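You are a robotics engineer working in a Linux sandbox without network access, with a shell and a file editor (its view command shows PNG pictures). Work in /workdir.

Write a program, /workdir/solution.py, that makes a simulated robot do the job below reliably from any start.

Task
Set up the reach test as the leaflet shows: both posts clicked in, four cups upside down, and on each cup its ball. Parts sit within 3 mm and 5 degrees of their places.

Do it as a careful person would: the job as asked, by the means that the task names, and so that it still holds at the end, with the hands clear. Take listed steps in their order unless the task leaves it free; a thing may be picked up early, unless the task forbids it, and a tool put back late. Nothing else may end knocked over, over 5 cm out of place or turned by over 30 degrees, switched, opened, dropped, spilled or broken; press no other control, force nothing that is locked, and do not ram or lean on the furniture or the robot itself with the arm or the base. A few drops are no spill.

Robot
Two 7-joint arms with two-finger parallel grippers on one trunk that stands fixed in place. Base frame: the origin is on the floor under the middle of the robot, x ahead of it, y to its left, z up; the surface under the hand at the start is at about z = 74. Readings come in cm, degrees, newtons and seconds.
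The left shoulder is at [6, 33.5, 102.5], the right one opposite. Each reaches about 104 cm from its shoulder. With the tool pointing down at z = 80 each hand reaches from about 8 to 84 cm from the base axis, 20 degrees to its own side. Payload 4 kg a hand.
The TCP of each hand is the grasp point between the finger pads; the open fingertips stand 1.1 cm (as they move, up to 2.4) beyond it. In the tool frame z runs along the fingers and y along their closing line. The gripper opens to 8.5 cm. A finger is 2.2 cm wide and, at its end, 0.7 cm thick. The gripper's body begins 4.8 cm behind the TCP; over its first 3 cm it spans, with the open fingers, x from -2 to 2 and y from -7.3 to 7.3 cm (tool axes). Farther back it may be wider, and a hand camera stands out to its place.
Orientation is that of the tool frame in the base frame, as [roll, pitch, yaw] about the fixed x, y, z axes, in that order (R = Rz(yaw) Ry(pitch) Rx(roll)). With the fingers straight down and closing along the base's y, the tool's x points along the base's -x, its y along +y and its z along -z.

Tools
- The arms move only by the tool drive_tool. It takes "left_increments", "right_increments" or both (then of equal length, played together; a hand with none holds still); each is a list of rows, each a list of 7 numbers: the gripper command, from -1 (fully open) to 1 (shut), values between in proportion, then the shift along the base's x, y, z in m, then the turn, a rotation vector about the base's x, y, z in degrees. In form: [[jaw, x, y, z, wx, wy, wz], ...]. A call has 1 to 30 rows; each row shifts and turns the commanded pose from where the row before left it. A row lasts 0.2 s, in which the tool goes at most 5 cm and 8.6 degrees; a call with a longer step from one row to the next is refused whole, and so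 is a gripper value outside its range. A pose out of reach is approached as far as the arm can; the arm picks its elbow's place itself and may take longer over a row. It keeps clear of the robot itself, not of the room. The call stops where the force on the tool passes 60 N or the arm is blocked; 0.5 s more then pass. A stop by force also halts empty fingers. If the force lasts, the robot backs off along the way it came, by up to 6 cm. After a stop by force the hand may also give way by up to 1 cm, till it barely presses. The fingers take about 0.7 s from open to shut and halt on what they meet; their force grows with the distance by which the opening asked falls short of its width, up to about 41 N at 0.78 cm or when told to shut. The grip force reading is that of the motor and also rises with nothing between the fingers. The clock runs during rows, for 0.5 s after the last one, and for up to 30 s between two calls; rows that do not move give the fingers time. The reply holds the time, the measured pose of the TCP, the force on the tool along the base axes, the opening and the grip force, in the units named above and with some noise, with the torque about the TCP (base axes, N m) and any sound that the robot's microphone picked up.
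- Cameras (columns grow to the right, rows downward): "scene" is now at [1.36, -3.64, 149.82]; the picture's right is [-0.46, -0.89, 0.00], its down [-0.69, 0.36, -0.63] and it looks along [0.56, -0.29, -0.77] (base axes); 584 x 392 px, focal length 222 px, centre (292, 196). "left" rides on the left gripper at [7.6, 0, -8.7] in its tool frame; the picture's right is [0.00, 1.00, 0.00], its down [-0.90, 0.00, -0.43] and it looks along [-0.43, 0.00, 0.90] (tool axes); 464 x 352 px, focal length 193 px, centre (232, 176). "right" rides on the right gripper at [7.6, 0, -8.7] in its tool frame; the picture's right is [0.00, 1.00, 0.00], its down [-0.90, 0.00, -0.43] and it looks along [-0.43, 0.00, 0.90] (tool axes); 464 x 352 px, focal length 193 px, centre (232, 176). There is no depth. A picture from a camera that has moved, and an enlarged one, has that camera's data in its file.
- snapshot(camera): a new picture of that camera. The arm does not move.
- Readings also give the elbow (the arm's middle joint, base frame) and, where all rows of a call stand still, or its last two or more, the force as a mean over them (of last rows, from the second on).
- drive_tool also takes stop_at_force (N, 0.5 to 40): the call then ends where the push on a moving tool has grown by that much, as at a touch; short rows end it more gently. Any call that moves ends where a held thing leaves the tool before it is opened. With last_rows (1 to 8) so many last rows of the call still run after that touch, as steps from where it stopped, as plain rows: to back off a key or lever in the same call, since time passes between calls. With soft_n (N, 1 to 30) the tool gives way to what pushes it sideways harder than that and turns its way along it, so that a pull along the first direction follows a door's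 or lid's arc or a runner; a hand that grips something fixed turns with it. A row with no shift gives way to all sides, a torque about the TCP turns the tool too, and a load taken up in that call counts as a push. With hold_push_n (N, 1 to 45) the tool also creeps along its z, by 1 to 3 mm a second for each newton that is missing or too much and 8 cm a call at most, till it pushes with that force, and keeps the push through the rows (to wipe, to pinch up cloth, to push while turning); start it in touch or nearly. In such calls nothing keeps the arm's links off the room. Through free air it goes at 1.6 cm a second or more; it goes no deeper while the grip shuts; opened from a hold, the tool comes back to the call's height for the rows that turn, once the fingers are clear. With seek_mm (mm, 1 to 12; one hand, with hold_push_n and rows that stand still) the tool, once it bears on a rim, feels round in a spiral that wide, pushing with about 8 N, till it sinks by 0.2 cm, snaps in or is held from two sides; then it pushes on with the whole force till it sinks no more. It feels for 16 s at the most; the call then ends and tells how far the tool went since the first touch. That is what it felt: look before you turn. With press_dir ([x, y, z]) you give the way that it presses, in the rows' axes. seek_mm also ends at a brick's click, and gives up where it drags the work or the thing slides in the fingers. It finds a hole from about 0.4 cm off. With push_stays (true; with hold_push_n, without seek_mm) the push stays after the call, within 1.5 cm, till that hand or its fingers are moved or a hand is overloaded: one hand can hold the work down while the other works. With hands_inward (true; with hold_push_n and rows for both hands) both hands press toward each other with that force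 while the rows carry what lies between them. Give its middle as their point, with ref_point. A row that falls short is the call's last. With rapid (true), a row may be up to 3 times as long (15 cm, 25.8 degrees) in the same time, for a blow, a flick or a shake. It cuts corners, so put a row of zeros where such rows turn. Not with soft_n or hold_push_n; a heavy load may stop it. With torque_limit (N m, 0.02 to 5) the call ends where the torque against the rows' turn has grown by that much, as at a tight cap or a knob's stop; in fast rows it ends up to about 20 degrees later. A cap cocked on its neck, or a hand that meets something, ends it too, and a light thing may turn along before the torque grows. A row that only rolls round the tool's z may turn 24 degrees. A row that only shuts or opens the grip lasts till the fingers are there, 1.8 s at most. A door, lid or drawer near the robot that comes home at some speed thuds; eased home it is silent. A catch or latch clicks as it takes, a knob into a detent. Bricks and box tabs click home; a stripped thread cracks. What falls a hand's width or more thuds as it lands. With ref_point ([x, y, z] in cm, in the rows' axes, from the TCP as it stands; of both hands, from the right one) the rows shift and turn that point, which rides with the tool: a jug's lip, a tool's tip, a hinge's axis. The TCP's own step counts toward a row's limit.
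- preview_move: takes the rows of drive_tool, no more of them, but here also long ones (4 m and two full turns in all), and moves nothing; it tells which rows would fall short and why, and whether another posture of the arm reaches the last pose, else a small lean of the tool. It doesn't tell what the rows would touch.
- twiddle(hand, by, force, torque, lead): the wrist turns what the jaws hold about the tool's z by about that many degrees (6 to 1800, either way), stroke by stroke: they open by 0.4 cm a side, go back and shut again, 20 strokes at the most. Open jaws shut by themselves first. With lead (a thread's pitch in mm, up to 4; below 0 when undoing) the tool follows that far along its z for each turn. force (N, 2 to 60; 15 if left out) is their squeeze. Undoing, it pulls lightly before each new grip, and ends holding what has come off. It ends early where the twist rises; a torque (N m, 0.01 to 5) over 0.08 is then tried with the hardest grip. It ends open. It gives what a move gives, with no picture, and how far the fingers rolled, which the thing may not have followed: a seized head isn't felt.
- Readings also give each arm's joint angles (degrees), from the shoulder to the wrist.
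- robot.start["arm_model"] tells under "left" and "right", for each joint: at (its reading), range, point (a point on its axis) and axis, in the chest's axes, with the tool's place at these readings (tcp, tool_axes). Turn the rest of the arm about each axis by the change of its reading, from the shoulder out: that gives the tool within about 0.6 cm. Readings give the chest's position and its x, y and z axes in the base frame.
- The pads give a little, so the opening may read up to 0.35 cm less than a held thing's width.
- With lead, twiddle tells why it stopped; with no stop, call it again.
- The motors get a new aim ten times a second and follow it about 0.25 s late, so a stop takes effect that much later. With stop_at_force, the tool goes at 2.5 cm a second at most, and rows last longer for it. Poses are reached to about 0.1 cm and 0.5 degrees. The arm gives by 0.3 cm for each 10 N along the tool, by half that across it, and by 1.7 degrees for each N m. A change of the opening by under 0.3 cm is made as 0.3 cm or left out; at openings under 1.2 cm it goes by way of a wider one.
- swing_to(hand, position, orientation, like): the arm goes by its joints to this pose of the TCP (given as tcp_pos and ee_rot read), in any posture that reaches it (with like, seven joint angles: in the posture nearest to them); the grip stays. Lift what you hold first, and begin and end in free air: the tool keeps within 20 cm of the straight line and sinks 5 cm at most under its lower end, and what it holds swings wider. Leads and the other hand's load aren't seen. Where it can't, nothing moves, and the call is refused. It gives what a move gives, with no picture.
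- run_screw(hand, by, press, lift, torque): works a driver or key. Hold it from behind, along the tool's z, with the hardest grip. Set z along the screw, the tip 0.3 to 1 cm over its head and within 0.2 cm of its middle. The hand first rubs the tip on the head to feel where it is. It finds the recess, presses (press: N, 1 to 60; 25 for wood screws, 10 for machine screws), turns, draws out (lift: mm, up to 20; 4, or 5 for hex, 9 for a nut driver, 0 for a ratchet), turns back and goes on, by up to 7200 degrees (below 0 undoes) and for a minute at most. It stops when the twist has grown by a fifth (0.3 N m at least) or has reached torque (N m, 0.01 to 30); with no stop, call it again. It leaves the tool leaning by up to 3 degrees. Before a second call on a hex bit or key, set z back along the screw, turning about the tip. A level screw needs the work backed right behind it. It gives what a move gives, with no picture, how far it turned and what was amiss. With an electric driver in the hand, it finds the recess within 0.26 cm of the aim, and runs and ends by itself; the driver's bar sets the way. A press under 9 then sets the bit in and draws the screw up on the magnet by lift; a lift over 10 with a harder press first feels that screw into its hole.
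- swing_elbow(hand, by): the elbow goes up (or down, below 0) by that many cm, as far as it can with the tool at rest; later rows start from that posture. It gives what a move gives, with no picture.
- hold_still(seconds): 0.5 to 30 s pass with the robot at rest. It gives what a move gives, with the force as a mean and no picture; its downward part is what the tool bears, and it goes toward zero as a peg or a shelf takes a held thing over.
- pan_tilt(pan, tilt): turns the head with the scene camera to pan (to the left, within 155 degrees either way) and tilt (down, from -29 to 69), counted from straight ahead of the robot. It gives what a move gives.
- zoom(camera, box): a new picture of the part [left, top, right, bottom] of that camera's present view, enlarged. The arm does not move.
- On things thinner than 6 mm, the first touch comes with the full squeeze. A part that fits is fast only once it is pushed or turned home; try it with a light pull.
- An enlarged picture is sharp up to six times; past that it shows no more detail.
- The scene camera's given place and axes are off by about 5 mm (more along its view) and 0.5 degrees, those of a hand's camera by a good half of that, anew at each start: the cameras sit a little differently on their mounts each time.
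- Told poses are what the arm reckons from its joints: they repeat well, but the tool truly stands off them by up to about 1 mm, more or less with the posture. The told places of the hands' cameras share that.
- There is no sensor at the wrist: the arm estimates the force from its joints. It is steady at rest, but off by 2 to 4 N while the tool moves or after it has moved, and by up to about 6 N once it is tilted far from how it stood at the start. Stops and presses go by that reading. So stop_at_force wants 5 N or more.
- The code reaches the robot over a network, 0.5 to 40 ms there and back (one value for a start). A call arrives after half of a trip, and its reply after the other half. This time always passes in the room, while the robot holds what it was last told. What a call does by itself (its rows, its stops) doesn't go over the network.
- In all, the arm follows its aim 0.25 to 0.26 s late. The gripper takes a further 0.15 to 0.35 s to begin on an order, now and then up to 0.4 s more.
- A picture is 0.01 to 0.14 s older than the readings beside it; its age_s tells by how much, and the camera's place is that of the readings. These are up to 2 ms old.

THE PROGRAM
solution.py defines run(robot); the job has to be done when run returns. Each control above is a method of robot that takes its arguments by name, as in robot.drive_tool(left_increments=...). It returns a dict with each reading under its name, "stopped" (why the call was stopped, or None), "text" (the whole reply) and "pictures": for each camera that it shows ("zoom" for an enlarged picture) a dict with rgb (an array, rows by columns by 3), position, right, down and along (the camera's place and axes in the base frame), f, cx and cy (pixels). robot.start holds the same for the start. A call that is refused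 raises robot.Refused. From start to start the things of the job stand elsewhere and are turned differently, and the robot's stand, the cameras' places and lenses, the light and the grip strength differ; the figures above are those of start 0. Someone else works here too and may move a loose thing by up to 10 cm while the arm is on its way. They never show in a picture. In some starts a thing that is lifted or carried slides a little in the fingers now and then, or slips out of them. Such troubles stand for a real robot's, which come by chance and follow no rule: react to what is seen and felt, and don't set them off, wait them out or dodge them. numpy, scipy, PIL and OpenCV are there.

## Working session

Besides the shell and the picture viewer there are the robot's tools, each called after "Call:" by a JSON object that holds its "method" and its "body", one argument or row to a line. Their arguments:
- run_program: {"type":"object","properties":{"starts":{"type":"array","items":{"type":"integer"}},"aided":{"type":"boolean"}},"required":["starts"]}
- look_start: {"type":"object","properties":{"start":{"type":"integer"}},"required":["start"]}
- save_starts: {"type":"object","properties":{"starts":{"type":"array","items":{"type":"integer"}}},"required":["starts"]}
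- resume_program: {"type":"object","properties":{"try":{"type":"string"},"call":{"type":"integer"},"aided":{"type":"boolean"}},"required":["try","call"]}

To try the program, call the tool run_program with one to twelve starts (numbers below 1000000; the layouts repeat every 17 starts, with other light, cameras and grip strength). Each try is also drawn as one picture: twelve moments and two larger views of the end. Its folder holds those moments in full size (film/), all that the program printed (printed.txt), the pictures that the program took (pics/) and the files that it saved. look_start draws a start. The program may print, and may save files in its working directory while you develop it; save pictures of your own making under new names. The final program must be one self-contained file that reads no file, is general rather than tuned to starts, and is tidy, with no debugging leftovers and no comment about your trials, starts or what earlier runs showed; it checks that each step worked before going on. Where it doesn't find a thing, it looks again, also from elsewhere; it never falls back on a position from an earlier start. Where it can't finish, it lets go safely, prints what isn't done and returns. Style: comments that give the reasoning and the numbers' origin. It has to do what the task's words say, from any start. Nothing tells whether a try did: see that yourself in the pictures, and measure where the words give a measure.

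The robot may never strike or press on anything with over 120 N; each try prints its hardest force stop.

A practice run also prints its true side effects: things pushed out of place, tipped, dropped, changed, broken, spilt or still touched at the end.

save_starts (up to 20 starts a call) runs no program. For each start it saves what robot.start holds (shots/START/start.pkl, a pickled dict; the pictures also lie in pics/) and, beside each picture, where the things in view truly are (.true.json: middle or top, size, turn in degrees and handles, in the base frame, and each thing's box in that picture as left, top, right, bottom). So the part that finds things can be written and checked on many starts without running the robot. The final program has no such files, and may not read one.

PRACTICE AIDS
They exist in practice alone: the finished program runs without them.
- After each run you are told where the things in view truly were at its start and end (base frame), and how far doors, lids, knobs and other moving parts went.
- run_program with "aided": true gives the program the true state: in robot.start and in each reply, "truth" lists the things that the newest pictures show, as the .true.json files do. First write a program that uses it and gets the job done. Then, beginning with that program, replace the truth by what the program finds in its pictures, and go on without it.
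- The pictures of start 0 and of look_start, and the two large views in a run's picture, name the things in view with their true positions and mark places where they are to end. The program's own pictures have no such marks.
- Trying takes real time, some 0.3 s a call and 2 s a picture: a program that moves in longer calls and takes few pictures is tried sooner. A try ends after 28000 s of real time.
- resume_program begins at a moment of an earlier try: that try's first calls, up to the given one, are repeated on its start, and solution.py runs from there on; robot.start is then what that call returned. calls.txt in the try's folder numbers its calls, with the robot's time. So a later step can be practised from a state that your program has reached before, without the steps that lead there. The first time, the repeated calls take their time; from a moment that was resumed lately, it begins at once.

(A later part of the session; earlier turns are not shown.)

Call:
{"method": "run_program", "body": {
  "starts": [240,241,242,243,244,245,246,247]
}}

```text
start 240: the program ran to its end; ended at 655 s after 427 calls; force stops 0; side effects: none; picture: runs/058_start240/film.png
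truly, at the start (base frame, cm): target cup middle [36.9, -0.8, 76.2], turned 86.0 degrees; target ball middle [70.0, -32.4, 76.0], turned 178.0 degrees; target cup middle [64.3, 15.1, 76.2], turned 108.0 degrees; target ball middle [50.1, -41.0, 76.0], turned 65.0 degrees; target cup middle [59.5, 4.8, 76.2], turned 94.0 degrees; target ball middle [61.5, -45.3, 76.0], turned -167.0 degrees; target cup middle [52.3, 10.9, 76.2], turned 88.0 degrees; target ball middle [43.1, -37.2, 76.0], turned -76.0 degrees; short post middle [69.3, -0.7, 76.6], turned -74.0 degrees; tall post middle [40.4, -11.7, 75.9], turned -29.0 degrees; gripper finger middle [49.1, 29.0, 75.8], turned -90.0 degrees; gripper finger middle [53.9, 29.0, 75.8], turned -90.0 degrees; ball holder middle [50.6, -26.2, 74.5], turned -93.0 degrees; finger stand middle [51.5, 29.5, 74.7], turned -90.0 degrees; joint pin middle [48.9, 38.5, 74.8], turned -90.0 degrees; gripper palm middle [68.5, 27.7, 76.3], turned -90.0 degrees
truly, at the end (base frame, cm): target cup middle [52.7, -3.2, 77.4], turned 119.0 degrees; target ball middle [52.9, -3.1, 81.6], turned -42.0 degrees; target cup middle [59.4, -8.4, 81.8], turned 103.0 degrees; target ball middle [59.4, -8.4, 86.0], turned 110.0 degrees; target cup middle [52.8, -13.7, 77.4], turned 82.0 degrees; target ball middle [52.9, -13.5, 81.6], turned -173.0 degrees; target cup middle [59.4, -18.8, 85.2], turned 65.0 degrees; target ball middle [59.4, -18.9, 89.4], turned -79.0 degrees; short post middle [59.4, -8.4, 77.8], turned -91.0 degrees; tall post middle [59.4, -18.8, 79.5], turned 90.0 degrees; gripper finger middle [53.9, 29.0, 75.8], turned -90.0 degrees; gripper finger middle [49.1, 29.0, 75.8], turned -90.0 degrees; joint pin middle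 [48.9, 38.5, 74.8], turned -90.0 degrees; finger stand middle [51.5, 29.5, 74.7], turned -90.0 degrees; ball holder middle [50.6, -26.2, 74.5], turned -93.0 degrees; joint pin middle [48.9, 43.5, 74.8], turned -90.0 degrees

start 241: the program ran to its end; ended at 522 s after 337 calls; force stops 0; side effects: none; picture: runs/058_start241/film.png
truly, at the start (base frame, cm): target cup middle [52.9, -0.4, 76.2], turned 106.0 degrees; target ball middle [81.7, -14.1, 76.0], turned -72.0 degrees; target cup middle [74.4, 9.4, 76.2], turned 116.0 degrees; target ball middle [42.5, -43.7, 76.0], turned 179.0 degrees; target cup middle [67.0, 4.8, 76.2], turned 92.0 degrees; target ball middle [70.9, -3.3, 76.0], turned 157.0 degrees; target cup middle [51.6, 8.4, 76.2], turned 106.0 degrees; target ball middle [71.5, -45.6, 76.0], turned 179.0 degrees; short post middle [51.8, -12.7, 76.6], turned 20.0 degrees; tall post middle [75.8, -22.3, 75.9], turned -159.0 degrees; gripper finger middle [54.1, 24.0, 75.8], turned -90.0 degrees; gripper finger middle [58.9, 24.0, 75.8], turned -90.0 degrees; finger stand middle [56.5, 24.5, 74.7], turned -90.0 degrees; joint pin middle [53.9, 33.5, 74.8], turned -90.0 degrees; gripper palm middle [73.5, 22.7, 76.3], turned -90.0 degrees; joint pin middle [53.9, 38.5, 74.8], turned -90.0 degrees
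truly, at the end (base frame, cm): target cup middle [57.8, -8.1, 77.4], turned 97.0 degrees; target ball middle [57.9, -8.2, 81.6], turned -131.0 degrees; target cup middle [64.4, -13.3, 81.8], turned 71.0 degrees; target ball middle [64.4, -13.3, 86.0], turned 171.0 degrees; target cup middle [57.9, -18.7, 77.4], turned 67.0 degrees; target ball middle [57.8, -18.6, 81.6], turned 125.0 degrees; target cup middle [64.5, -23.8, 85.2], turned 102.0 degrees; target ball middle [64.4, -23.9, 89.4], turned -166.0 degrees; short post middle [64.4, -13.4, 77.8], turned 1.0 degrees; tall post middle [64.4, -23.8, 79.5], turned 89.0 degrees; gripper finger middle [54.1, 24.0, 75.8], turned -90.0 degrees; joint pin middle [53.9, 33.5, 74.8], turned -90.0 degrees; joint pin middle [53.9, 38.5, 74.8], turned -90.0 degrees; gripper finger middle [58.9, 24.0, 75.8], turned -90.0 degrees; small servo middle [53.0, 43.5, 75.2], turned -90.0 degrees; finger stand middle [56.5, 24.5, 74.7], turned -90.0 degrees

start 242: the program ran to its end; ended at 459 s after 308 calls; force stops 0; side effects: none; picture: runs/058_start242/film.png
truly, at the start (base frame, cm): target cup middle [38.7, -1.3, 76.2], turned 63.0 degrees; target ball middle [65.2, -2.4, 76.0], turned 110.0 degrees; target cup middle [68.5, 10.0, 76.2], turned 86.0 degrees; target ball middle [72.9, -39.0, 76.0], turned 103.0 degrees; target cup middle [59.5, 11.2, 76.2], turned 98.0 degrees; target ball middle [37.0, -33.6, 76.0], turned 53.0 degrees; target cup middle [50.1, 9.9, 76.2], turned 92.0 degrees; target ball middle [45.6, -24.0, 76.0], turned -161.0 degrees; short post middle [47.7, -1.5, 76.6], turned 169.0 degrees; tall post middle [65.8, -14.3, 75.9], turned 95.0 degrees; gripper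 finger middle [49.1, 28.9, 75.8], turned -90.0 degrees; gripper finger middle [53.9, 28.9, 75.8], turned -90.0 degrees; finger stand middle [51.5, 29.5, 74.7], turned -90.0 degrees; joint pin middle [49.0, 38.5, 74.8], turned -90.0 degrees; joint pin middle [49.0, 43.5, 74.8], turned -90.0 degrees; gripper palm middle [68.5, 27.6, 76.3], turned -90.0 degrees
truly, at the end (base frame, cm): target cup middle [52.7, -3.2, 77.4], turned 87.0 degrees; target ball middle [52.7, -3.2, 81.6], turned 93.0 degrees; target cup middle [59.5, -8.5, 81.8], turned 67.0 degrees; target ball middle [59.4, -8.3, 86.0], turned 124.0 degrees; target cup middle [52.9, -13.6, 77.4], turned 75.0 degrees; target ball middle [52.9, -13.6, 81.6], turned 16.0 degrees; target cup middle [59.4, -18.8, 85.2], turned 40.0 degrees; target ball middle [59.4, -18.8, 89.4], turned 155.0 degrees; short post middle [59.4, -8.4, 77.8], turned 89.0 degrees; tall post middle [59.4, -18.8, 79.5], turned 2.0 degrees; gripper finger middle [53.9, 28.9, 75.8], turned -90.0 degrees; gripper finger middle [49.1, 28.9, 75.8], turned -90.0 degrees; joint pin middle [49.0, 38.5, 74.8], turned -90.0 degrees; finger stand middle [51.5, 29.5, 74.7], turned -90.0 degrees; ball holder middle [59.0, -30.5, 74.5], turned -90.0 degrees; joint pin middle [49.0, 43.5, 74.8], turned -90.0 degrees

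start 243: the program ran to its end; ended at 755 s after 462 calls; force stops 0; side effects: none; picture: runs/058_start243/film.png
truly, at the start (base frame, cm): target cup middle [52.0, 6.1, 76.2], turned 83.0 degrees; target ball middle [70.4, -16.1, 76.0], turned 55.0 degrees; target cup middle [63.7, 15.6, 76.2], turned 58.0 degrees; target ball middle [45.2, -15.5, 76.0], turned -105.0 degrees; target cup middle [63.3, 7.8, 76.2], turned 92.0 degrees; target ball middle [71.7, -38.8, 76.0], turned 48.0 degrees; target cup middle [42.3, 6.3, 76.2], turned 78.0 degrees; target ball middle [68.9, -22.8, 76.0], turned 10.0 degrees; short post middle [67.5, -2.1, 76.6], turned -107.0 degrees; tall post middle [44.2, -6.7, 75.9], turned -160.0 degrees; gripper finger middle [49.1, 28.9, 75.8], turned -90.0 degrees; gripper finger middle [53.9, 28.9, 75.8], turned -90.0 degrees; finger stand middle [51.5, 29.5, 74.7], turned -90.0 degrees; gripper palm middle [68.5, 27.6, 76.3], turned -90.0 degrees; ball holder middle [59.0, -30.5, 74.5], turned -90.0 degrees; joint pin middle [49.0, 38.5, 74.8], turned -90.0 degrees
truly, at the end (base frame, cm): target cup middle [52.8, -3.3, 77.4], turned 88.0 degrees; target ball middle [52.9, -3.2, 81.6], turned 38.0 degrees; target cup middle [59.3, -8.4, 81.8], turned 2.0 degrees; target ball middle [59.3, -8.3, 86.0], turned -85.0 degrees; target cup middle [52.9, -13.6, 77.4], turned 69.0 degrees; target ball middle [52.9, -13.6, 81.6], turned 47.0 degrees; target cup middle [59.4, -18.7, 85.2], turned 25.0 degrees; target ball middle [59.5, -18.9, 89.4], turned 55.0 degrees; short post middle [59.4, -8.4, 77.8], turned -180.0 degrees; tall post middle [59.4, -18.8, 79.5], turned -90.0 degrees; gripper finger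 middle [53.9, 28.9, 75.8], turned -90.0 degrees; gripper finger middle [49.1, 28.9, 75.8], turned -90.0 degrees; joint pin middle [49.0, 38.5, 74.8], turned -90.0 degrees; finger stand middle [51.5, 29.5, 74.7], turned -90.0 degrees; ball holder middle [59.0, -30.5, 74.5], turned -90.0 degrees; joint pin middle [49.0, 43.5, 74.8], turned -90.0 degrees

start 244: the program ran to its end; ended at 784 s after 476 calls; force stops 0; side effects: none; picture: runs/058_start244/film.png
truly, at the start (base frame, cm): target cup middle [48.9, 6.3, 76.2], turned 89.0 degrees; target ball middle [46.0, -42.0, 76.0], turned -109.0 degrees; target cup middle [57.4, 13.0, 76.2], turned 103.0 degrees; target ball middle [66.0, -25.2, 76.0], turned 42.0 degrees; target cup middle [69.6, -4.1, 76.2], turned 88.0 degrees; target ball middle [59.7, -39.4, 76.0], turned 72.0 degrees; target cup middle [45.2, 16.6, 76.2], turned 74.0 degrees; target ball middle [43.0, -12.9, 76.0], turned 18.0 degrees; short post middle [70.5, -17.0, 76.6], turned 56.0 degrees; tall post middle [70.0, 8.1, 75.9], turned 135.0 degrees; gripper finger middle [49.1, 28.9, 75.8], turned -90.0 degrees; gripper finger middle [53.9, 28.9, 75.8], turned -90.0 degrees; finger stand middle [51.5, 29.5, 74.7], turned -90.0 degrees; ball holder middle [59.0, -30.5, 74.5], turned -90.0 degrees; joint pin middle [49.0, 38.5, 74.8], turned -90.0 degrees; joint pin middle [49.0, 43.5, 74.8], turned -90.0 degrees
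truly, at the end (base frame, cm): target cup middle [52.8, -3.1, 77.4], turned 98.0 degrees; target ball middle [52.9, -3.2, 81.6], turned -109.0 degrees; target cup middle [59.4, -8.3, 81.8], turned 114.0 degrees; target ball middle [59.5, -8.5, 86.0], turned 56.0 degrees; target cup middle [52.8, -13.5, 77.4], turned 143.0 degrees; target ball middle [52.7, -13.5, 81.6], turned 78.0 degrees; target cup middle [59.4, -18.9, 85.2], turned 66.0 degrees; target ball middle [59.4, -18.8, 89.4], turned -16.0 degrees; short post middle [59.4, -8.4, 77.8], turned 180.0 degrees; tall post middle [59.4, -18.8, 79.5], turned 90.0 degrees; gripper finger middle [53.9, 28.9, 75.8], turned -90.0 degrees; gripper finger middle [49.1, 28.9, 75.8], turned -90.0 degrees; joint pin middle [49.0, 38.5, 74.8], turned -90.0 degrees; finger stand middle [51.5, 29.5, 74.7], turned -90.0 degrees; ball holder middle [59.0, -30.5, 74.5], turned -90.0 degrees; joint pin middle [49.0, 43.5, 74.8], turned -90.0 degrees

start 245: the program ran to its end; ended at 637 s after 398 calls; force stops 0; side effects: none; picture: runs/058_start245/film.png
truly, at the start (base frame, cm): target cup middle [40.2, 3.6, 76.2], turned 91.0 degrees; target ball middle [53.8, -24.1, 76.0], turned -7.0 degrees; target cup middle [68.1, 10.7, 76.2], turned 95.0 degrees; target ball middle [37.5, -30.3, 76.0], turned 56.0 degrees; target cup middle [59.4, 10.7, 76.2], turned 77.0 degrees; target ball middle [52.6, -38.8, 76.0], turned -86.0 degrees; target cup middle [46.0, 11.6, 76.2], turned 112.0 degrees; target ball middle [69.3, -41.0, 76.0], turned -128.0 degrees; short post middle [64.8, -6.1, 76.6], turned -34.0 degrees; tall post middle [69.8, -20.4, 75.9], turned 77.0 degrees; gripper finger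 middle [49.1, 29.0, 75.8], turned -90.0 degrees; ball holder middle [59.0, -30.5, 74.5], turned -90.0 degrees; gripper finger middle [53.9, 29.0, 75.8], turned -90.0 degrees; finger stand middle [51.5, 29.5, 74.7], turned -90.0 degrees; joint pin middle [48.9, 38.5, 74.8], turned -90.0 degrees; gripper palm middle [68.5, 27.7, 76.3], turned -90.0 degrees
truly, at the end (base frame, cm): target cup middle [52.7, -3.1, 77.4], turned 110.0 degrees; target ball middle [52.8, -3.2, 81.6], turned 76.0 degrees; target cup middle [59.4, -8.4, 81.8], turned 74.0 degrees; target ball middle [59.3, -8.4, 86.0], turned 126.0 degrees; target cup middle [52.8, -13.5, 77.4], turned 52.0 degrees; target ball middle [52.8, -13.5, 81.6], turned -66.0 degrees; target cup middle [59.3, -18.7, 85.2], turned 93.0 degrees; target ball middle [59.4, -18.7, 89.4], turned -115.0 degrees; short post middle [59.4, -8.4, 77.8], turned 89.0 degrees; tall post middle [59.4, -18.8, 79.5], turned -89.0 degrees; gripper finger middle [53.9, 29.0, 75.8], turned -90.0 degrees; gripper finger middle [49.1, 29.0, 75.8], turned -90.0 degrees; joint pin middle [48.9, 38.5, 74.8], turned -90.0 degrees; finger stand middle [51.5, 29.5, 74.7], turned -90.0 degrees; ball holder middle [59.0, -30.5, 74.5], turned -90.0 degrees; joint pin middle [48.9, 43.5, 74.8], turned -90.0 degrees

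start 246: the program ran to its end; ended at 558 s after 328 calls; force stops 0; side effects: none; picture: runs/058_start246/film.png
truly, at the start (base frame, cm): target cup middle [47.1, -5.6, 76.2], turned 64.0 degrees; target ball middle [74.9, 1.0, 76.0], turned -83.0 degrees; target cup middle [74.4, 9.5, 76.2], turned 124.0 degrees; target ball middle [69.3, -28.7, 76.0], turned -178.0 degrees; target cup middle [55.5, -0.2, 76.2], turned 85.0 degrees; target ball middle [47.1, -16.1, 76.0], turned 90.0 degrees; target cup middle [57.8, 11.9, 76.2], turned 124.0 degrees; target ball middle [38.5, -22.3, 76.0], turned -171.0 degrees; short post middle [69.2, -11.6, 76.6], turned -169.0 degrees; tall post middle [68.4, -46.0, 75.9], turned -48.0 degrees; gripper finger middle [54.1, 23.9, 75.8], turned -90.0 degrees; gripper finger middle [58.9, 23.9, 75.8], turned -90.0 degrees; finger stand middle [56.5, 24.5, 74.7], turned -90.0 degrees; joint pin middle [54.0, 33.5, 74.8], turned -90.0 degrees; joint pin middle [54.0, 38.5, 74.8], turned -90.0 degrees; gripper palm middle [73.5, 22.6, 76.3], turned -90.0 degrees
truly, at the end (base frame, cm): target cup middle [57.8, -8.2, 77.4], turned 84.0 degrees; target ball middle [57.8, -8.3, 81.6], turned -114.0 degrees; target cup middle [64.4, -13.4, 81.8], turned 109.0 degrees; target ball middle [64.5, -13.4, 86.0], turned -169.0 degrees; target cup middle [57.8, -18.6, 77.4], turned 104.0 degrees; target ball middle [57.9, -18.6, 81.6], turned 139.0 degrees; target cup middle [64.4, -23.7, 85.2], turned 71.0 degrees; target ball middle [64.3, -23.8, 89.4], turned -138.0 degrees; short post middle [64.4, -13.4, 77.8], turned -180.0 degrees; tall post middle [64.4, -23.8, 79.5], turned 180.0 degrees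; gripper finger middle [54.1, 23.9, 75.8], turned -90.0 degrees; joint pin middle [54.0, 33.5, 74.8], turned -90.0 degrees; joint pin middle [54.0, 38.5, 74.8], turned -90.0 degrees; gripper finger middle [58.9, 23.9, 75.8], turned -90.0 degrees; small servo middle [53.0, 43.5, 75.2], turned -90.0 degrees; finger stand middle [56.5, 24.5, 74.7], turned -90.0 degrees

start 247: the program ran to its end; ended at 612 s after 373 calls; force stops 0; side effects: none; picture: runs/058_start247/film.png
truly, at the start (base frame, cm): target cup middle [41.0, -1.5, 76.2], turned 75.0 degrees; target ball middle [52.3, -23.8, 76.0], turned -57.0 degrees; target cup middle [61.3, 13.2, 76.2], turned 83.0 degrees; target ball middle [57.8, -37.3, 76.0], turned 107.0 degrees; target cup middle [60.0, 5.8, 76.2], turned 93.0 degrees; target ball middle [29.8, -13.6, 76.0], turned -59.0 degrees; target cup middle [44.1, 10.0, 76.2], turned 123.0 degrees; target ball middle [50.2, -40.7, 76.0], turned 171.0 degrees; short post middle [64.5, -2.5, 76.6], turned 142.0 degrees; tall post middle [67.8, -20.9, 75.9], turned 40.0 degrees; gripper finger middle [49.1, 28.9, 75.8], turned -90.0 degrees; gripper finger middle [53.9, 28.9, 75.8], turned -90.0 degrees; finger stand middle [51.5, 29.5, 74.7], turned -90.0 degrees; joint pin middle [49.0, 38.5, 74.8], turned -90.0 degrees; joint pin middle [49.0, 43.5, 74.8], turned -90.0 degrees; ball holder middle [59.0, -30.5, 74.5], turned -90.0 degrees
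truly, at the end (base frame, cm): target cup middle [52.7, -3.3, 77.4], turned 102.0 degrees; target ball middle [53.0, -3.3, 81.6], turned -43.0 degrees; target cup middle [59.4, -8.6, 81.8], turned 58.0 degrees; target ball middle [59.5, -8.4, 86.0], turned 114.0 degrees; target cup middle [52.7, -13.6, 77.4], turned -91.0 degrees; target ball middle [52.8, -13.5, 81.6], turned -81.0 degrees; target cup middle [59.3, -18.8, 85.2], turned 98.0 degrees; target ball middle [59.3, -18.8, 89.4], turned -179.0 degrees; short post middle [59.4, -8.4, 77.8], turned 90.0 degrees; tall post middle [59.4, -18.8, 79.5], turned 180.0 degrees; gripper finger middle [53.9, 28.9, 75.8], turned -90.0 degrees; gripper finger middle [49.1, 28.9, 75.8], turned -90.0 degrees; joint pin middle [49.0, 38.5, 74.8], turned -90.0 degrees; finger stand middle [51.5, 29.5, 74.7], turned -90.0 degrees; ball holder middle [59.0, -30.5, 74.5], turned -90.0 degrees; joint pin middle [49.0, 43.5, 74.8], turned -90.0 degrees
```

```bash
cd /workdir && ls && wc -l src/*.py && awk 'length>112 {print FILENAME": "FNR}' src/[0-8]*.py; cat mk.sh; cat tr.sh
```

```text
__pycache__
base.py
body.py
dev.py
dims.py
ed.py
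inject.off
inject.txt
lg.sh
lib.py
mk.sh
pics
pk.py
resume.txt
runs
sel.py
sh.py
shots
solution.py
src
start0
stats.py
t_all.py
t_b3.py
t_b4.py
t_b5.py
t_b6.py
t_black.py
t_black2.py
t_cand.py
t_err.py
t_fall.py
t_find.py
t_fit.py
t_grip.py
t_held.py
t_leg.py
t_mc.py
t_mc2.py
t_p1.py
t_plan.py
t_prof.py
t_seq.py
t_show.py
t_state.py
t_survey.py
t_white.py
tr.sh
v
   24 src/00_head.py
  140 src/10_kin.py
  182 src/15_shapes.py
  216 src/20_view.py
  114 src/30_room.py
  111 src/35_find.py
  146 src/40_robot.py
  241 src/50_plan.py
  541 src/60_job.py
  114 src/90_debug.py
 1829 total
#!/bin/sh
cd /workdir
if [ "$1" = final ]; then cat src/[0-8]*.py > solution.py; else cat src/*.py > solution.py; fi
python -m pyflakes solution.py 2>/dev/null | head; python -m py_compile solution.py; wc -l solution.py
#!/bin/sh
for f in runs/$1*/log.txt; do [ -f $f ] && cp $f ${f%log.txt}printed.txt; done
# tr.sh RUNPREFIX: troubles and non-routine events only
for d in runs/$1*; do echo "== $d"; grep -v '^\s*$' $d/printed.txt | grep -E "^[A-Z]|Inject|missing|seated=False|best_shove|aside to|Error|cost (1[5-9]|[2-9][0-9]|inf)" | sed -E 's/stopped in row [0-9]+ \((left|right) hand\): //; s/the force on the tool changed by as much.*/FORCE/; s/; the commanded pose.*//; s/ +/ /g' | cut -c1-150 | uniq | head -${2:-14}; done
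```

```bash
cd /workdir && cat src/00_head.py src/10_kin.py src/15_shapes.py src/20_view.py
```

```text
"""Set up the reach test: two posts clicked into the plate, four cups upside down, a ball on each.

The program knows the kit's shapes, but not where anything is. It first fits the plate's place and
the cameras' mounts to views of the plate. Then it repeats, in the leaflet's order:

1. With both arms aside, find all parts from the head, and check those that are already placed.
2. Choose the hand, grasp and elbow posture with the most room, both for picking and for placing.
   A part that can't go straight to its seat is first pushed free, or put down in a better way.
3. Look again from above the part and with the fingers round it, then grip it.
4. Over the seat, measure the part in the hand and the seat in one picture, lower it gently and
   look again. Only then is a post pressed home and tried with a light pull, or the rest let go.

Whatever goes wrong (a part has moved, slid or fallen) leads back to step 1.
Units are cm, degrees and newtons; poses are 4 x 4 matrices in the base frame.
"""
import re
from collections import namedtuple
from itertools import cycle, product

import cv2
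import numpy as np
from scipy import ndimage
from scipy.spatial.distance import cdist
from scipy.spatial.transform import Rotation


# ---------------------------------------------------------------- small geometry

def unit(v):
    v = np.asarray(v, float)
    return v / np.maximum(np.linalg.norm(v, axis=-1, keepdims=True), 1e-12)


def turn(rotvec):
    """Rotation matrix of a rotation vector in degrees."""
    return Rotation.from_rotvec(np.asarray(rotvec, float), degrees=True).as_matrix()


def turn_between(a, b):
    """Rotation vector (degrees, base axes) that takes orientation a to b."""
    return Rotation.from_matrix(b @ np.swapaxes(a, -1, -2)).as_rotvec(degrees=True)


def about(axis, degrees):
    """Rotation matrices about x (0), y (1) or z (2) for an array of angles."""
    t = np.radians(np.asarray(degrees, float))
    m = np.zeros(t.shape + (3, 3))
    i, j = (axis + 1) % 3, (axis + 2) % 3
    m[..., axis, axis] = 1
    m[..., i, i] = m[..., j, j] = np.cos(t)
    m[..., j, i] = np.sin(t)
    m[..., i, j] = -np.sin(t)
    return m


def pose(position, rotation=np.eye(3)):
    """4 x 4 pose, or an array of them."""
    position, rotation = np.asarray(position, float), np.asarray(rotation, float)
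    m = np.zeros(np.broadcast_shapes(position.shape[:-1], rotation.shape[:-2]) + (4, 4))
    m[..., :3, :3], m[..., :3, 3], m[..., 3, 3] = rotation, position, 1
    return m


def shifted(p, by):
    p = np.array(p)
    p[..., :3, 3] += by
    return p


def apply(p, points):
    """Points (n x 3) given in the frame of pose(s) p, in the outer frame."""
    return np.asarray(points, float) @ np.swapaxes(p[..., :3, :3], -1, -2) + p[..., None, :3, 3]


def differ(a, b, cm, degrees):
    """Whether two poses are farther apart than this."""
    return (np.linalg.norm(a[:3, 3] - b[:3, 3]) > cm
            or np.linalg.norm(turn_between(a[:3, :3], b[:3, :3])) > degrees)


def wrap(degrees, period=360):
    return (np.asarray(degrees) + period / 2) % period - period / 2


def angle(a, b):
    return np.degrees(np.arccos(np.clip(np.sum(unit(a) * unit(b), -1), -1, 1)))


def heading_of(v):
    return np.degrees(np.arctan2(v[1], v[0]))


UP = np.array([0.0, 0.0, 1.0])
POINT_DOWN = np.diag([-1.0, 1.0, -1.0])     # fingers down, camera on the robot's side


# ---------------------------------------------------------------- arm kinematics

class Arm:
    """Shoulder, elbow and wrist of one arm, from robot.start["arm_model"].

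    The joints' side offsets (under 0.7 cm) are left out: this model only chooses postures and
    judges clearances; the robot itself solves for the exact pose.
    """

    def __init__(self, model, chest):
        points, axes = np.array(model["point"]), unit(model["axis"])
        tcp, tool = np.array(model["tcp"]), np.array(model["tool_axes"]).T
        for j, at in enumerate(model["at"]):    # unwind to all-zero readings: arm straight up
            back = turn(-at * axes[j])
            points[j + 1:] = (points[j + 1:] - points[j]) @ back.T + points[j]
            axes[j + 1:] = axes[j + 1:] @ back.T
            tcp, tool = back @ (tcp - points[j]) + points[j], back @ tool
        self.sign = np.sign(axes.sum(1))
        self.shoulder = points[1] + chest
        self.upper, self.fore, self.hand = np.diff([points[1, 2], points[3, 2], points[5, 2], tcp[2]])
        self.tool = np.round(tool)
        self.low, self.high = np.array(model["range"], float).T
        # Keep joints 2, 4 and 6 bent, off their singular postures, and the camera off the forearm.
        self.low[1::2], self.high[5] = (2, 20, 4), 112

    def forward(self, q):
        """Elbow, wrist and tool pose for joint readings q (... x 7)."""
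        a = np.asarray(q, float) * self.sign
        r = about(2, a[..., 0]) @ about(1, a[..., 1])
        elbow = self.shoulder + self.upper * r[..., 2]
        r = r @ about(2, a[..., 2]) @ about(1, a[..., 3])
        wrist = elbow + self.fore * r[..., 2]
        r = r @ about(2, a[..., 4]) @ about(1, a[..., 5]) @ about(2, a[..., 6])
        return elbow, wrist, pose(wrist + self.hand * r[..., 2], r @ self.tool)

    def _circle(self, wrist):
        line = unit(wrist - self.shoulder)
        top = unit(UP - line * line[..., 2:])
        return line, top, np.cross(top, line)

    def swivel(self, q):
        """Where the elbow is on its circle: 0 at the top, positive to the left."""
        elbow, wrist, _ = self.forward(q)
        _, top, left = self._circle(wrist)
        out = elbow - self.shoulder
        return np.degrees(np.arctan2(np.sum(out * left, -1), np.sum(out * top, -1)))

    def inverse(self, tool, swivel):
        """Joint readings for tool pose(s), with joints 2, 4 and 6 bent forward; NaN out of reach."""
        wrist = tool[..., :3, 3] - self.hand * tool[..., :3, 2]
        reach = np.linalg.norm(wrist - self.shoulder, axis=-1, keepdims=True)
        line, top, left = self._circle(wrist)
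        along = (self.upper ** 2 - self.fore ** 2 + reach ** 2) / (2 * reach)
        radius = np.sqrt(np.maximum(self.upper ** 2 - along ** 2, 0))
        s = np.radians(np.asarray(swivel, float))[..., None]
        upper = along * line + radius * (np.cos(s) * top + np.sin(s) * left)
        angles, r = [], np.eye(3)
        for link in (upper, wrist - self.shoulder - upper, tool[..., :3, 2]):
            v = unit(np.einsum("...ji,...j->...i", r, link))
            angles += [np.degrees(np.arctan2(v[..., 1], v[..., 0])), angle(v, UP)]
            r = r @ about(2, angles[-2]) @ about(1, angles[-1])
        rest = np.swapaxes(r, -1, -2) @ tool[..., :3, :3] @ self.tool.T
        angles.append(np.degrees(np.arctan2(rest[..., 1, 0], rest[..., 0, 0])))
        return np.where(radius > 0, np.stack(angles, -1) * self.sign, np.nan)

    def slack(self, q):
        """Degrees left to the nearest end of a joint's range (-99 out of reach)."""
        return np.nan_to_num(np.minimum(q - self.low, self.high - q).min(-1), nan=-99)


# ---------------------------------------------------------------- the kit (cm, measured in pictures)

def lathe(profile, at=(0, 0), sides=48):
    """Corners of a convex solid of revolution from (radius, z) pairs."""
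    a = np.arange(sides) * 2 * np.pi / sides
    return np.concatenate([np.c_[at[0] + r * np.cos(a), at[1] + r * np.sin(a), np.full(sides, z)]
                           for r, z in profile])


def square(profile, at=(0, 0), bevel=0.06):
    """Corners of a square bar with bevelled edges from (half width, z) pairs."""
    return np.array([[at[0] + i * (r - bevel * k), at[1] + j * (r - bevel * (1 - k)), z]
                     for r, z in profile for i in (-1, 1) for j in (-1, 1) for k in (0, 1)])


class Shape:
    """A part as it stands when placed, z up. Its origin is the point on its axis where it is
    gripped, `foot` above its lower end; the heights that are given count from that end.

    solids: convex pieces of what shows in the part's colour; bulk: (radius, from, to) cylinders that
    enclose it; twins: the turns that leave it alike; rests: the tilts in which it can rest on the
    table; seat: where the next part stands on it; waist: where it is gripped when its top is down;
    width: the most that it measures between the pads; depth: how far the fingertips reach past its
    axis; squeeze: how much less than its width the fingers are asked for (None: shut); give: the
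    share by which it then flattens.
    """

    def __init__(self, kind, solids, bulk, twins, rests, foot, seat, waist, width, depth,
                 squeeze=None, give=0.0):
        self.kind, self.rests, self.foot, self.seat, self.waist = kind, rests, foot, seat - foot, waist - foot
        self.width, self.depth, self.squeeze, self.give = width, depth, squeeze, give
        self.twins = pose(np.zeros(3), twins.reshape(-1, 3, 3))
        self.solids = [solid - foot * UP for solid in solids]
        self.bulk = np.array(bulk, float) - [0, foot, foot]
        self.lip = [lathe([(2.42, 0), (2.5, 0.08), (2.42, 0.16)]) - foot * UP] if kind == "cup" else []
        self.hull = np.concatenate(self.solids + self.lip)

    def span(self, in_hand):
        """Its width between the 2.2 cm wide pads, when it lies so in the tool frame."""
        x, y, z = apply(in_hand, self.hull).T
        return np.ptp(y[(np.abs(x) < 1.1) & (z < fingertip(self.width))])

    def held(self, place, tool):
        """Its pose in the tool frame. A ball has no axis, so it is given the tool's."""
        in_hand = np.linalg.inv(tool) @ place
        return pose(in_hand[:3, 3], POINT_DOWN) if self.kind == "ball" else in_hand

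    def resting(self, xy, level, heading=0.0, tilt=0.0, roll=0.0):
        r = about(2, heading) @ about(1, tilt) @ about(2, roll)
        return pose([xy[0], xy[1], level - (self.hull @ r[2]).min()], r)

    def distance(self, place, points):
        local = (points - place[:3, 3]) @ place[:3, :3]
        if self.kind == "ball":
            return np.linalg.norm(local, axis=-1) - self.foot
        radius, z = np.hypot(local[..., 0], local[..., 1]), local[..., 2]
        return np.min([box_distance(radius - r, np.maximum(low - z, z - high))
                       for r, low, high in self.bulk], 0)

    def spheres(self):
        """(x, y, z, radius) rows that cover the part."""
        if self.kind == "ball":
            return np.array([[0, 0, 0, self.foot]])
        rings = lathe([(r - 0.3, z) for r, low, high in self.bulk for z in (low + 0.2, high - 0.2)], sides=8)
        return np.c_[rings, np.full(len(rings), 0.5)]


def box_distance(*beyond):
    """Signed distance to a box, from how far points lie beyond its faces along each axis."""
    beyond = np.array(beyond)
    return np.linalg.norm(np.maximum(beyond, 0), axis=0) + np.minimum(beyond.max(0), 0)


def post_shape(h):
    """A 2 cm peg, a 2.4 cm shank, a 5.4 cm disc and a cone that centres the cup. Lying, it rests on
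    the disc's rim and the peg's end."""
    return Shape("post",
                 [square([(0.86, 0), (1.0, 0.15), (1.0, 1.25)], bevel=0.0),
                  square([(1.13, 1.25), (1.19, 1.31), (1.19, h - 1.1)]),
                  lathe([(2.36, h - 1.31), (2.69, h - 1.1), (2.69, h - 0.8)]),
                  lathe([(2.1, h - 0.8), (1.69, h)])],
                 [(1.6, 0, h - 1.4), (2.7, h - 1.4, h - 0.8), (2.1, h - 0.8, h)], about(2, (0, 90, 180, 270)),
                 rests=(0, 90 - np.degrees(np.arctan(1.7 / (h - 1.25))), 180),
                 foot=h - 0.95, seat=h - 0.8, waist=h / 2 - 0.9, width=5.38, depth=1.5)


def slants(rolls, leans):
    """Rolls x leans of turns: the top tipped toward -x, then turned about z."""
    return about(2, rolls)[:, None] @ about(1, -np.asarray(leans))


ROLLS = np.arange(0, 360, 15)
SHORT_POST, TALL_POST = post_shape(5.2), post_shape(8.6)
# The ball sinks about 0.1 cm into the dimple in the 4.5 cm cup's bottom.
CUP = Shape("cup",
            [lathe([(np.interp(z, (0.1, 1.5, 3, 4.27, 4.42, 4.5), (2.23, 2.07, 1.82, 1.57, 1.5, 1.3)), z)
                    for z in np.arange(0.1, 4.55, 0.1)])],
            [(2.5, 0, 0.3), (2.25, 0.3, 1.5), (2.05, 1.5, 3), (1.85, 3, 4.5)], about(2, ROLLS),
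            rests=(0, 102, 180), foot=3.2, seat=4.4, waist=3.0, width=4.2, depth=1.0, squeeze=0.38, give=0.05)
BALL = Shape("ball",
             [lathe([(2 * np.sin(a), 2 - 2 * np.cos(a)) for a in np.linspace(0, np.pi, 21)], sides=40)],
             [(2, 0, 4)], slants(ROLLS, range(-30, 61, 15)),
             rests=(0,), foot=2.0, seat=4.0, waist=2.0, width=4.0, depth=1.15, squeeze=0.9, give=0.14)

TABLE_LEVEL = 74.0      # as told; the calibration refines it
# The plate's frame: origin in the middle of its top, x away from the ruler, y to the left.
PLATE_HALF, PLATE_THICK, SOCKET_DEPTH = (7.0, 11.0), 1.2, 1.22
SOCKETS, BOSSES = [(3.3, 2.6), (3.3, -7.8)], [(-3.3, 7.8), (-3.3, -2.6)]
PLATE_SLAB = np.array([[i * PLATE_HALF[0], j * PLATE_HALF[1], z]
                       for i in (-1, 1) for j in (-1, 1) for z in (0, -PLATE_THICK)])
PLATE_BLUE = ([square([(1.38, 0.0), (1.44, 0.06), (1.44, 1.17), (1.38, 1.23)], at) for at in SOCKETS]
              + [lathe([(2.05, -0.03), (1.79, 0.68)], at) for at in BOSSES])


class Part:
    def __init__(self, name, shape, colour, seat):
        self.name, self.shape, self.colour = name, shape, colour
        self.seat = seat        # a place on the plate, or the part that it stands on
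        self.pose = None        # where it was last seen
        self.placed = False
        self.redone = 0         # how often it was found out of its place
        self.troubles = 0       # how often a step with it failed
        self.shoves = 0         # how often it was pushed

    def goal(self, plate):
        if isinstance(self.seat, Part):
            return self.seat.goal(plate) @ pose((self.seat.shape.seat + self.shape.foot) * UP)
        return plate @ pose([*self.seat, self.shape.foot])

    def look(self, place, view):
        """Its solids and their colours from this view: a cup's lip and inside are pale."""
        shape, colours = self.shape, alike(self.colour)
        if shape.lip and (view.pose[:3, 3] - place[:3, 3]) @ place[:3, 2] < -shape.foot:
            return shape.solids + shape.lip, colours + ("pale",)
        return shape.solids, colours


def leaflet_steps():
    """The parts in the order of the leaflet's steps 2 to 6."""
    tall = Part("tall post", TALL_POST, "blue", SOCKETS[1])
    short = Part("short post", SHORT_POST, "blue", SOCKETS[0])
    cups = {colour: Part(colour + " cup", CUP, colour, seat) for colour, seat in
            (("yellow", short), ("black", tall), ("red", BOSSES[0]), ("purple", BOSSES[1]))}
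    balls = [Part(colour + " ball", BALL, colour, cups[cup]) for colour, cup in
             (("blue", "yellow"), ("pink", "black"), ("white", "red"), ("yellow", "purple"))]
    return [tall, short, *cups.values(), *balls]


# ---------------------------------------------------------------- the robot's bulk

FULL_OPEN = 8.53
CAMERA = pose([7.6, 0, -8.7], np.array([[0, 1, 0], [-0.903, 0, -0.43], [-0.43, 0, 0.903]]).T)


def fingertip(opening):
    """How far the tips stand beyond the TCP: they swing on 5.7 cm links, from 1.1 when open."""
    return np.sqrt(5.715 ** 2 - (opening / 2 - 0.5) ** 2) - 3.23


def hand_spheres(opening):
    """(x, y, z, radius) rows, tool frame, that cover the hand as the other hand's camera sees it."""
    y, tip = opening / 2, fingertip(opening)
    side = [(x, y + 0.35, tip - 0.33, 0.37) for x in (-0.8, -0.27, 0.27, 0.8)]                  # pad
    side += [(x, y + 0.6, tip - z, 0.65) for x in (-0.55, 0.55) for z in (1.1, 1.9, 2.7, 3.5)]
    for t in np.linspace(0, 1, 5):                                                              # links
        side += [(x, y + 2.4 + t * (3.5 - y), tip - 5.2 - 4.5 * t, 1.0) for x in (-0.6, 0.6)]
        side += [(x, y + 0.8 + t * (0.5 - y), tip - 4.4 - t * (3.1 + tip), 0.9) for x in (-1.1, 0, 1.1)]
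    side += [(0, 1.2, -6.8, 2.1), (0, 2.6, -8.6, 2.1),                                          # palm
             (-4.6, 0.8, -9.6, 2.0), (-4.6, 0.8, -11, 2.0), (5.9, 3, -15.2, 1.9)]               # boxes
    middle = [(8.1, 0, -9.9, 2.1), (5.2, 0, -11.4, 1.0), (5.9, 0, -15.2, 1.9)]                  # cameras
    middle += [(0, 0, z, 4.0) for z in (-12.5, -15.5, -19, -23, -27)]                           # wrist
    return np.r_[side, np.array(side) * [1, -1, 1, 1], middle]


def arm_spheres(arm, q):
    """Centres (... x n x 3) and radii of spheres that cover the links from the upper arm to the wrist."""
    elbow, wrist, _ = arm.forward(q)
    centres = ([arm.shoulder + t * (elbow - arm.shoulder) for t in (0.2, 0.4, 0.6, 0.8)]
               + [elbow + t * (wrist - elbow) for t in (0, 0.25, 0.5, 0.75, 1)])
    return np.stack(centres, -2), np.array([5.5, 5.5, 5.5, 6.5, 8.0, 6.5, 5.0, 5.0, 6.0])


# ---------------------------------------------------------------- pictures

# Hue (degrees), saturation and value ranges, once a camera's gains make the table top WOOD.
WOOD = np.array([180, 155, 119]) / 255
COLOURS = {
    "blue": [((190, 235), (0.27, 1), (0.08, 9))],
    "red": [((-8, 14), (0.3, 1), (0.15, 9))],
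    "pink": [((-40, -8), (0.25, 1), (0.2, 9))],
    "purple": [((250, 312), (0.25, 1), (0.1, 9))],
    "yellow": [((37, 65), (0.6, 1), (0.2, 9)), ((30, 65), (0.8, 1), (0.2, 9))],
    "white": [((36, 110), (0, 0.23), (0.45, 9))],
    "black": [((-45, 315), (0, 0.46), (0, 0.24)), ((10, 60), (0.25, 0.46), (0, 0.33))],     # mirrors the wood
    "pale": [((-45, 315), (0, 0.19), (0, 9))],
    "grey": [((-45, 315), (0, 0.13), (0.28, 0.66))],
    "wood": [((22, 44), (0.21, 0.56), (0.27, 9))],
}


def alike(colour):
    """The colours that a part's rim may show: in the light from the wood, pink turns red."""
    return ("pink", "red") if colour in ("pink", "red") else (colour,)


def sample(image, uv):
    """Bilinear samples of an image at pixel positions (... x 2); NaN outside it."""
    flat = uv.reshape(-1, 2).astype(np.float32)
    padded = np.resize(flat, (-(-len(flat) // 1024) or 1, 1024, 2))     # remap wants a small grid
    out = cv2.remap(image, padded, None, cv2.INTER_LINEAR, borderValue=(np.nan,) * 3)
    return out.reshape((-1,) + image.shape[2:])[:len(flat)].reshape(uv.shape[:-1] + image.shape[2:])


class View:
    """One picture with its camera: `told` as the robot gives it, `pose` with the mount's error."""

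    def __init__(self, picture, gain=1.0, mount=np.eye(4)):
        axes = np.stack([picture["right"], picture["down"], picture["along"]], 1)
        self.told = pose(picture["position"], Rotation.from_matrix(axes).as_matrix())
        self.pose = self.told @ mount
        self.f, self.centre = picture["f"], np.array([picture["cx"], picture["cy"]]) - 0.5
        self.rgb = cv2.GaussianBlur(np.float32(picture["rgb"] * (gain / 255)), (0, 0), 0.8)
        self.size = np.array(self.rgb.shape[1::-1])
        self.hidden = np.zeros(self.rgb.shape[:2], np.uint8)    # where something is in the way
        self._hsv = cv2.cvtColor(self.rgb, cv2.COLOR_RGB2HSV)
        self._hsv[..., 0] = wrap(self._hsv[..., 0] - 135) + 135
        self._masks = {}

    def mask(self, colour):
        if colour not in self._masks:
            self._masks[colour] = np.float32(np.any([cv2.inRange(self._hsv, *np.array(bounds, float).T)
                                                     for bounds in COLOURS[colour]], 0))
        return self._masks[colour]

    def pixels(self, in_camera):
        return self.centre + self.f * in_camera[..., :2] / np.maximum(in_camera[..., 2:], 0.5)

    def project(self, points):
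        return self.pixels((np.asarray(points, float) - self.pose[:3, 3]) @ self.pose[:3, :3])

    def on_level(self, uv, z):
        """Where the pixels' rays meet the level z."""
        uv = np.asarray(uv, float)
        ray = np.concatenate([(uv - self.centre) / self.f, np.ones_like(uv[..., :1])], -1)
        ray = ray @ self.pose[:3, :3].T
        return self.pose[:3, 3] + ray * (z - self.pose[2, 3]) / np.minimum(ray[..., 2:], -1e-3)

    def silhouette(self, solids, place, grow=0.0):
        """Mask of the pixels that convex solids at this place cover, grown by `grow` cm."""
        out = np.zeros(self.hidden.shape, np.uint8)
        for solid in solids:
            local = apply(np.linalg.inv(self.pose) @ place, solid)
            local = local[local[:, 2] > 0.5]
            if len(local) > 2:
                hull = cv2.convexHull(np.int32(np.round(self.pixels(local))))
                cv2.fillConvexPoly(out, hull, 1)
                if grow:
                    width = min(int(2 * grow * self.f / local[:, 2].mean()) + 1, 200)
                    cv2.polylines(out, [hull], True, 1, width)
        return out

    def hide_spheres(self, centres, radii):
        local = (centres - self.pose[:3, 3]) @ self.pose[:3, :3]
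        across = unit(np.cross(local, UP + 1e-3))
        frames = np.stack([across, np.cross(unit(local), across), unit(local)], 1)
        for rim in local[:, None] + radii[:, None, None] * lathe([(1.05, 0)], sides=16) @ frames:
            if rim[:, 2].min() > 1:
                cv2.fillConvexPoly(self.hidden, np.int32(self.pixels(rim)), 1)

    def outline(self, solids, in_camera, spacing=4.0):
        """Points (model frame) along the silhouette of convex solids, and their outward normals."""
        hulls = []
        for solid in solids:
            uv = np.float32(self.pixels(apply(in_camera, solid)))
            order = cv2.convexHull(uv, returnPoints=False)[:, 0]
            corners, step = uv[order], np.roll(uv[order], -1, 0) - uv[order]
            hulls.append((solid[order], corners, step, unit(step[:, ::-1] * [1, -1])))
        points, normals = [], []
        for k, (vertices, corners, step, outward) in enumerate(hulls):
            run = np.r_[0, np.cumsum(np.linalg.norm(step, axis=1))]
            at = np.interp(np.linspace(0, run[-1], int(np.clip(run[-1] / spacing, 12, 300)), False)
                           + 1e-3, run, np.arange(len(run)))
            side = np.minimum(at.astype(int), len(corners) - 1)
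            part = (at - side)[:, None]
            uv = corners[side] + part * step[side]
            keep = np.ones(len(uv), bool)
            for _, other, _, out in hulls[:k] + hulls[k + 1:]:
                keep &= (uv @ out.T - np.sum(other * out, 1)).max(1) > 0.3
            points.append((vertices[side] * (1 - part) + np.roll(vertices, -1, 0)[side] * part)[keep])
            normals.append(outward[side][keep])
        return np.concatenate(points), np.concatenate(normals)

    def edges(self, colours, uv, normals, reach, scale):
        """How far along each normal the colours end (pixels, NaN if not within reach), and
        whether the place can be seen at all. `scale` is in pixels to a cm."""
        t = np.arange(-reach - 4.0, reach + 5)
        shown = np.where(self.hidden, np.float32(np.nan), np.max([self.mask(c) for c in colours], 0))
        inside = sample(shown, uv[:, None] + t[:, None] * normals[:, None])
        drop = np.nan_to_num(ndimage.correlate1d(inside, [1, 1, 1, 1, 0, -1, -1, -1, -1])[:, 4:-4]) / 4
        best = np.argmax(drop - 0.3 * np.abs(t[4:-4]) / reach, 1)
        rows = np.arange(len(uv))
        # Sheen and shade move the mask's border by up to 1 mm; the edge is the steepest step near it.
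        blur = 1.5 + 0.06 * scale
        around = np.arange(-np.ceil(2 * blur) - 1, np.ceil(2 * blur) + 1.1, 0.5)
        near = t[4:-4][best][:, None] + around
        rgb = sample(self.rgb, uv[:, None] + near[..., None] * normals[:, None])
        step = np.nan_to_num(np.linalg.norm(rgb[:, 4:] - rgb[:, :-4], axis=-1))
        peak = np.argmax((step * np.exp(-(around[2:-2] / blur) ** 2 / 2))[:, 2:-2], 1) + 2
        weight = np.maximum(step - 0.6 * step[rows, peak][:, None], 0) + 1e-9
        weight *= np.abs(np.arange(step.shape[1]) - peak[:, None]) <= 4
        offset = np.sum(weight * near[:, 2:-2], 1) / weight.sum(1)
        return np.where(drop[rows, best] > 0.6, offset, np.nan), np.isfinite(inside[:, reach:reach + 9]).all(1)

    def rim(self, uv, normals, reach):
        """As edges(), but blind to colour: the whole outline is shifted and grown till it meets the
        most sharp steps."""
        t = np.arange(-reach - 8.0, reach + 9)
        spots = uv[:, None] + t[:, None] * normals[:, None]
        hidden = ~(sample(np.float32(self.hidden), spots) == 0)
        rgb = np.log(np.nan_to_num(sample(self.rgb, spots)) + 0.05)
        step = np.linalg.norm(ndimage.gaussian_filter(rgb, (0.7, 0.7, 0), order=(0, 1, 0)), axis=-1)
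        # Against the steps around it, grain and soft shadows count about 1, a rim 2 to 4.
        sharp = step / (ndimage.uniform_filter1d(step, 17) + 0.002)
        sharp[ndimage.maximum_filter1d(hidden, 5)] = 0
        side, rows = np.linspace(-reach, reach, min(2 * reach + 1, 41)), np.arange(len(uv))
        moves = np.array(list(product(side, side, side[np.abs(side) <= reach / 4])))
        moves = moves[np.hypot(moves[:, 0], moves[:, 1]) <= reach]
        at = np.clip(np.rint(moves @ np.c_[normals, np.ones(len(uv))].T), -reach, reach).astype(int) + reach + 8
        near = at[np.minimum(sharp, 2.5)[rows, at].sum(1).argmax()][:, None] + np.arange(-3, 4)
        peak = near[rows, sharp[rows[:, None], near].argmax(1)]
        before, top, after = (step[rows, peak + k] for k in (-1, 0, 1))
        offset = t[peak] + np.clip((after - before) / np.maximum(4 * top - 2 * before - 2 * after, 1e-9), -1, 1)
        return np.where(sharp[rows, peak] > 1.6, offset, np.nan), ~hidden[:, reach + 4:reach + 13].any(1)


def fit(views, solids, colours, in_camera, spread, reach, start=0.0):
    """Fit a model's silhouette to the edges of its colours, in one or several views.

    in_camera(x, view) gives the model's pose in that camera for parameters x, which are expected
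    within `spread` of zero. Edges are first sought `reach` cm around, then ever nearer.
    Returns x, the share of the visible outline that lies on an edge, and the share that is visible.
    """
    spread = np.asarray(spread, float)
    x, support = np.zeros(len(spread)) + start, 0.0
    # The white ball takes on the hue and shade of all around it, so it has no colour to go by.
    # Sheen hides the colour at the rims of cups and balls; only the blue parts are matt.
    rounds = [(cm, colours != ("white",)) for cm in (reach, *np.geomspace(reach, 0.1, 5))]
    if colours[0] not in ("blue", "white"):
        rounds += [(0.3, False)] * ("pale" in colours) + [(0.15, False), (0.1, False)]
    for cm, by_colour in rounds:
        matches, visible, total = [], 0, 0
        for view in views:
            place = in_camera(x, view)
            points, normals = view.outline(solids, place)
            local = apply(place, points)
            uv, scale = view.pixels(local), view.f / max(np.median(local[:, 2]), 1)
            window = int(np.clip(cm * scale, 3, 90))
            offset, seen = (view.edges(colours, uv, normals, window + 2, scale) if by_colour
                            else view.rim(uv, normals, window))
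            visible, total = visible + seen.sum(), total + len(seen)
            ok = np.isfinite(offset)
            matches.append((view, points[ok], normals[ok], np.sum(uv * normals, 1)[ok] + offset[ok],
                            np.full(ok.sum(), window / 4), np.full(ok.sum(), max(1.2, 0.09 * scale))))

        def misses(x):
            return np.concatenate([np.sum(v.pixels(apply(in_camera(x, v), p)) * n, 1) - at
                                   for v, p, n, at, _, _ in matches])

        noise = np.concatenate([m[4] for m in matches])
        for _ in range(3):
            miss = misses(x)
            slope = np.stack([(misses(x + d) - miss) * 1e3 for d in np.diag(spread) / 1e3], 1)
            # Cauchy weights; neighbouring points err alike, so 4 of them count as one.
            weight = 1 / (noise ** 2 + miss ** 2) / 4
            x = x - spread * np.linalg.solve(slope.T * weight @ slope + np.eye(len(x)),
                                             slope.T @ (weight * miss) + x / spread)
        if cm < 0.11:
            on_edge = np.abs(misses(x)) < np.concatenate([m[5] for m in matches])
            support = max(support, min(on_edge.sum() / max(visible, 1), 1.0))
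            if support < 0.3 and "pale" not in colours:     # the plate is pale too
                break       # it isn't there, and chance edges mustn't make it seem so
    return x, support, visible / max(total, 1)


def nudge(x):
    """Pose from three shifts (cm) and three turns (degrees)."""
    return pose(x[:3], turn(x[3:6]))


def table_gain(picture, level):
    """Gains that turn this camera's view of the table top into WOOD."""
    view = View(picture)
    ahead = [[x, y, level] for x in range(30, 76) for y in range(-40, 31)]
    rgb = sample(view.rgb, view.project(ahead))
    r, g, b = rgb.T
    return WOOD / np.median(rgb[(r > 1.15 * b) & (g > 0.7 * r) & (g > 1.08 * b) & (r > 0.15)], 0)
```

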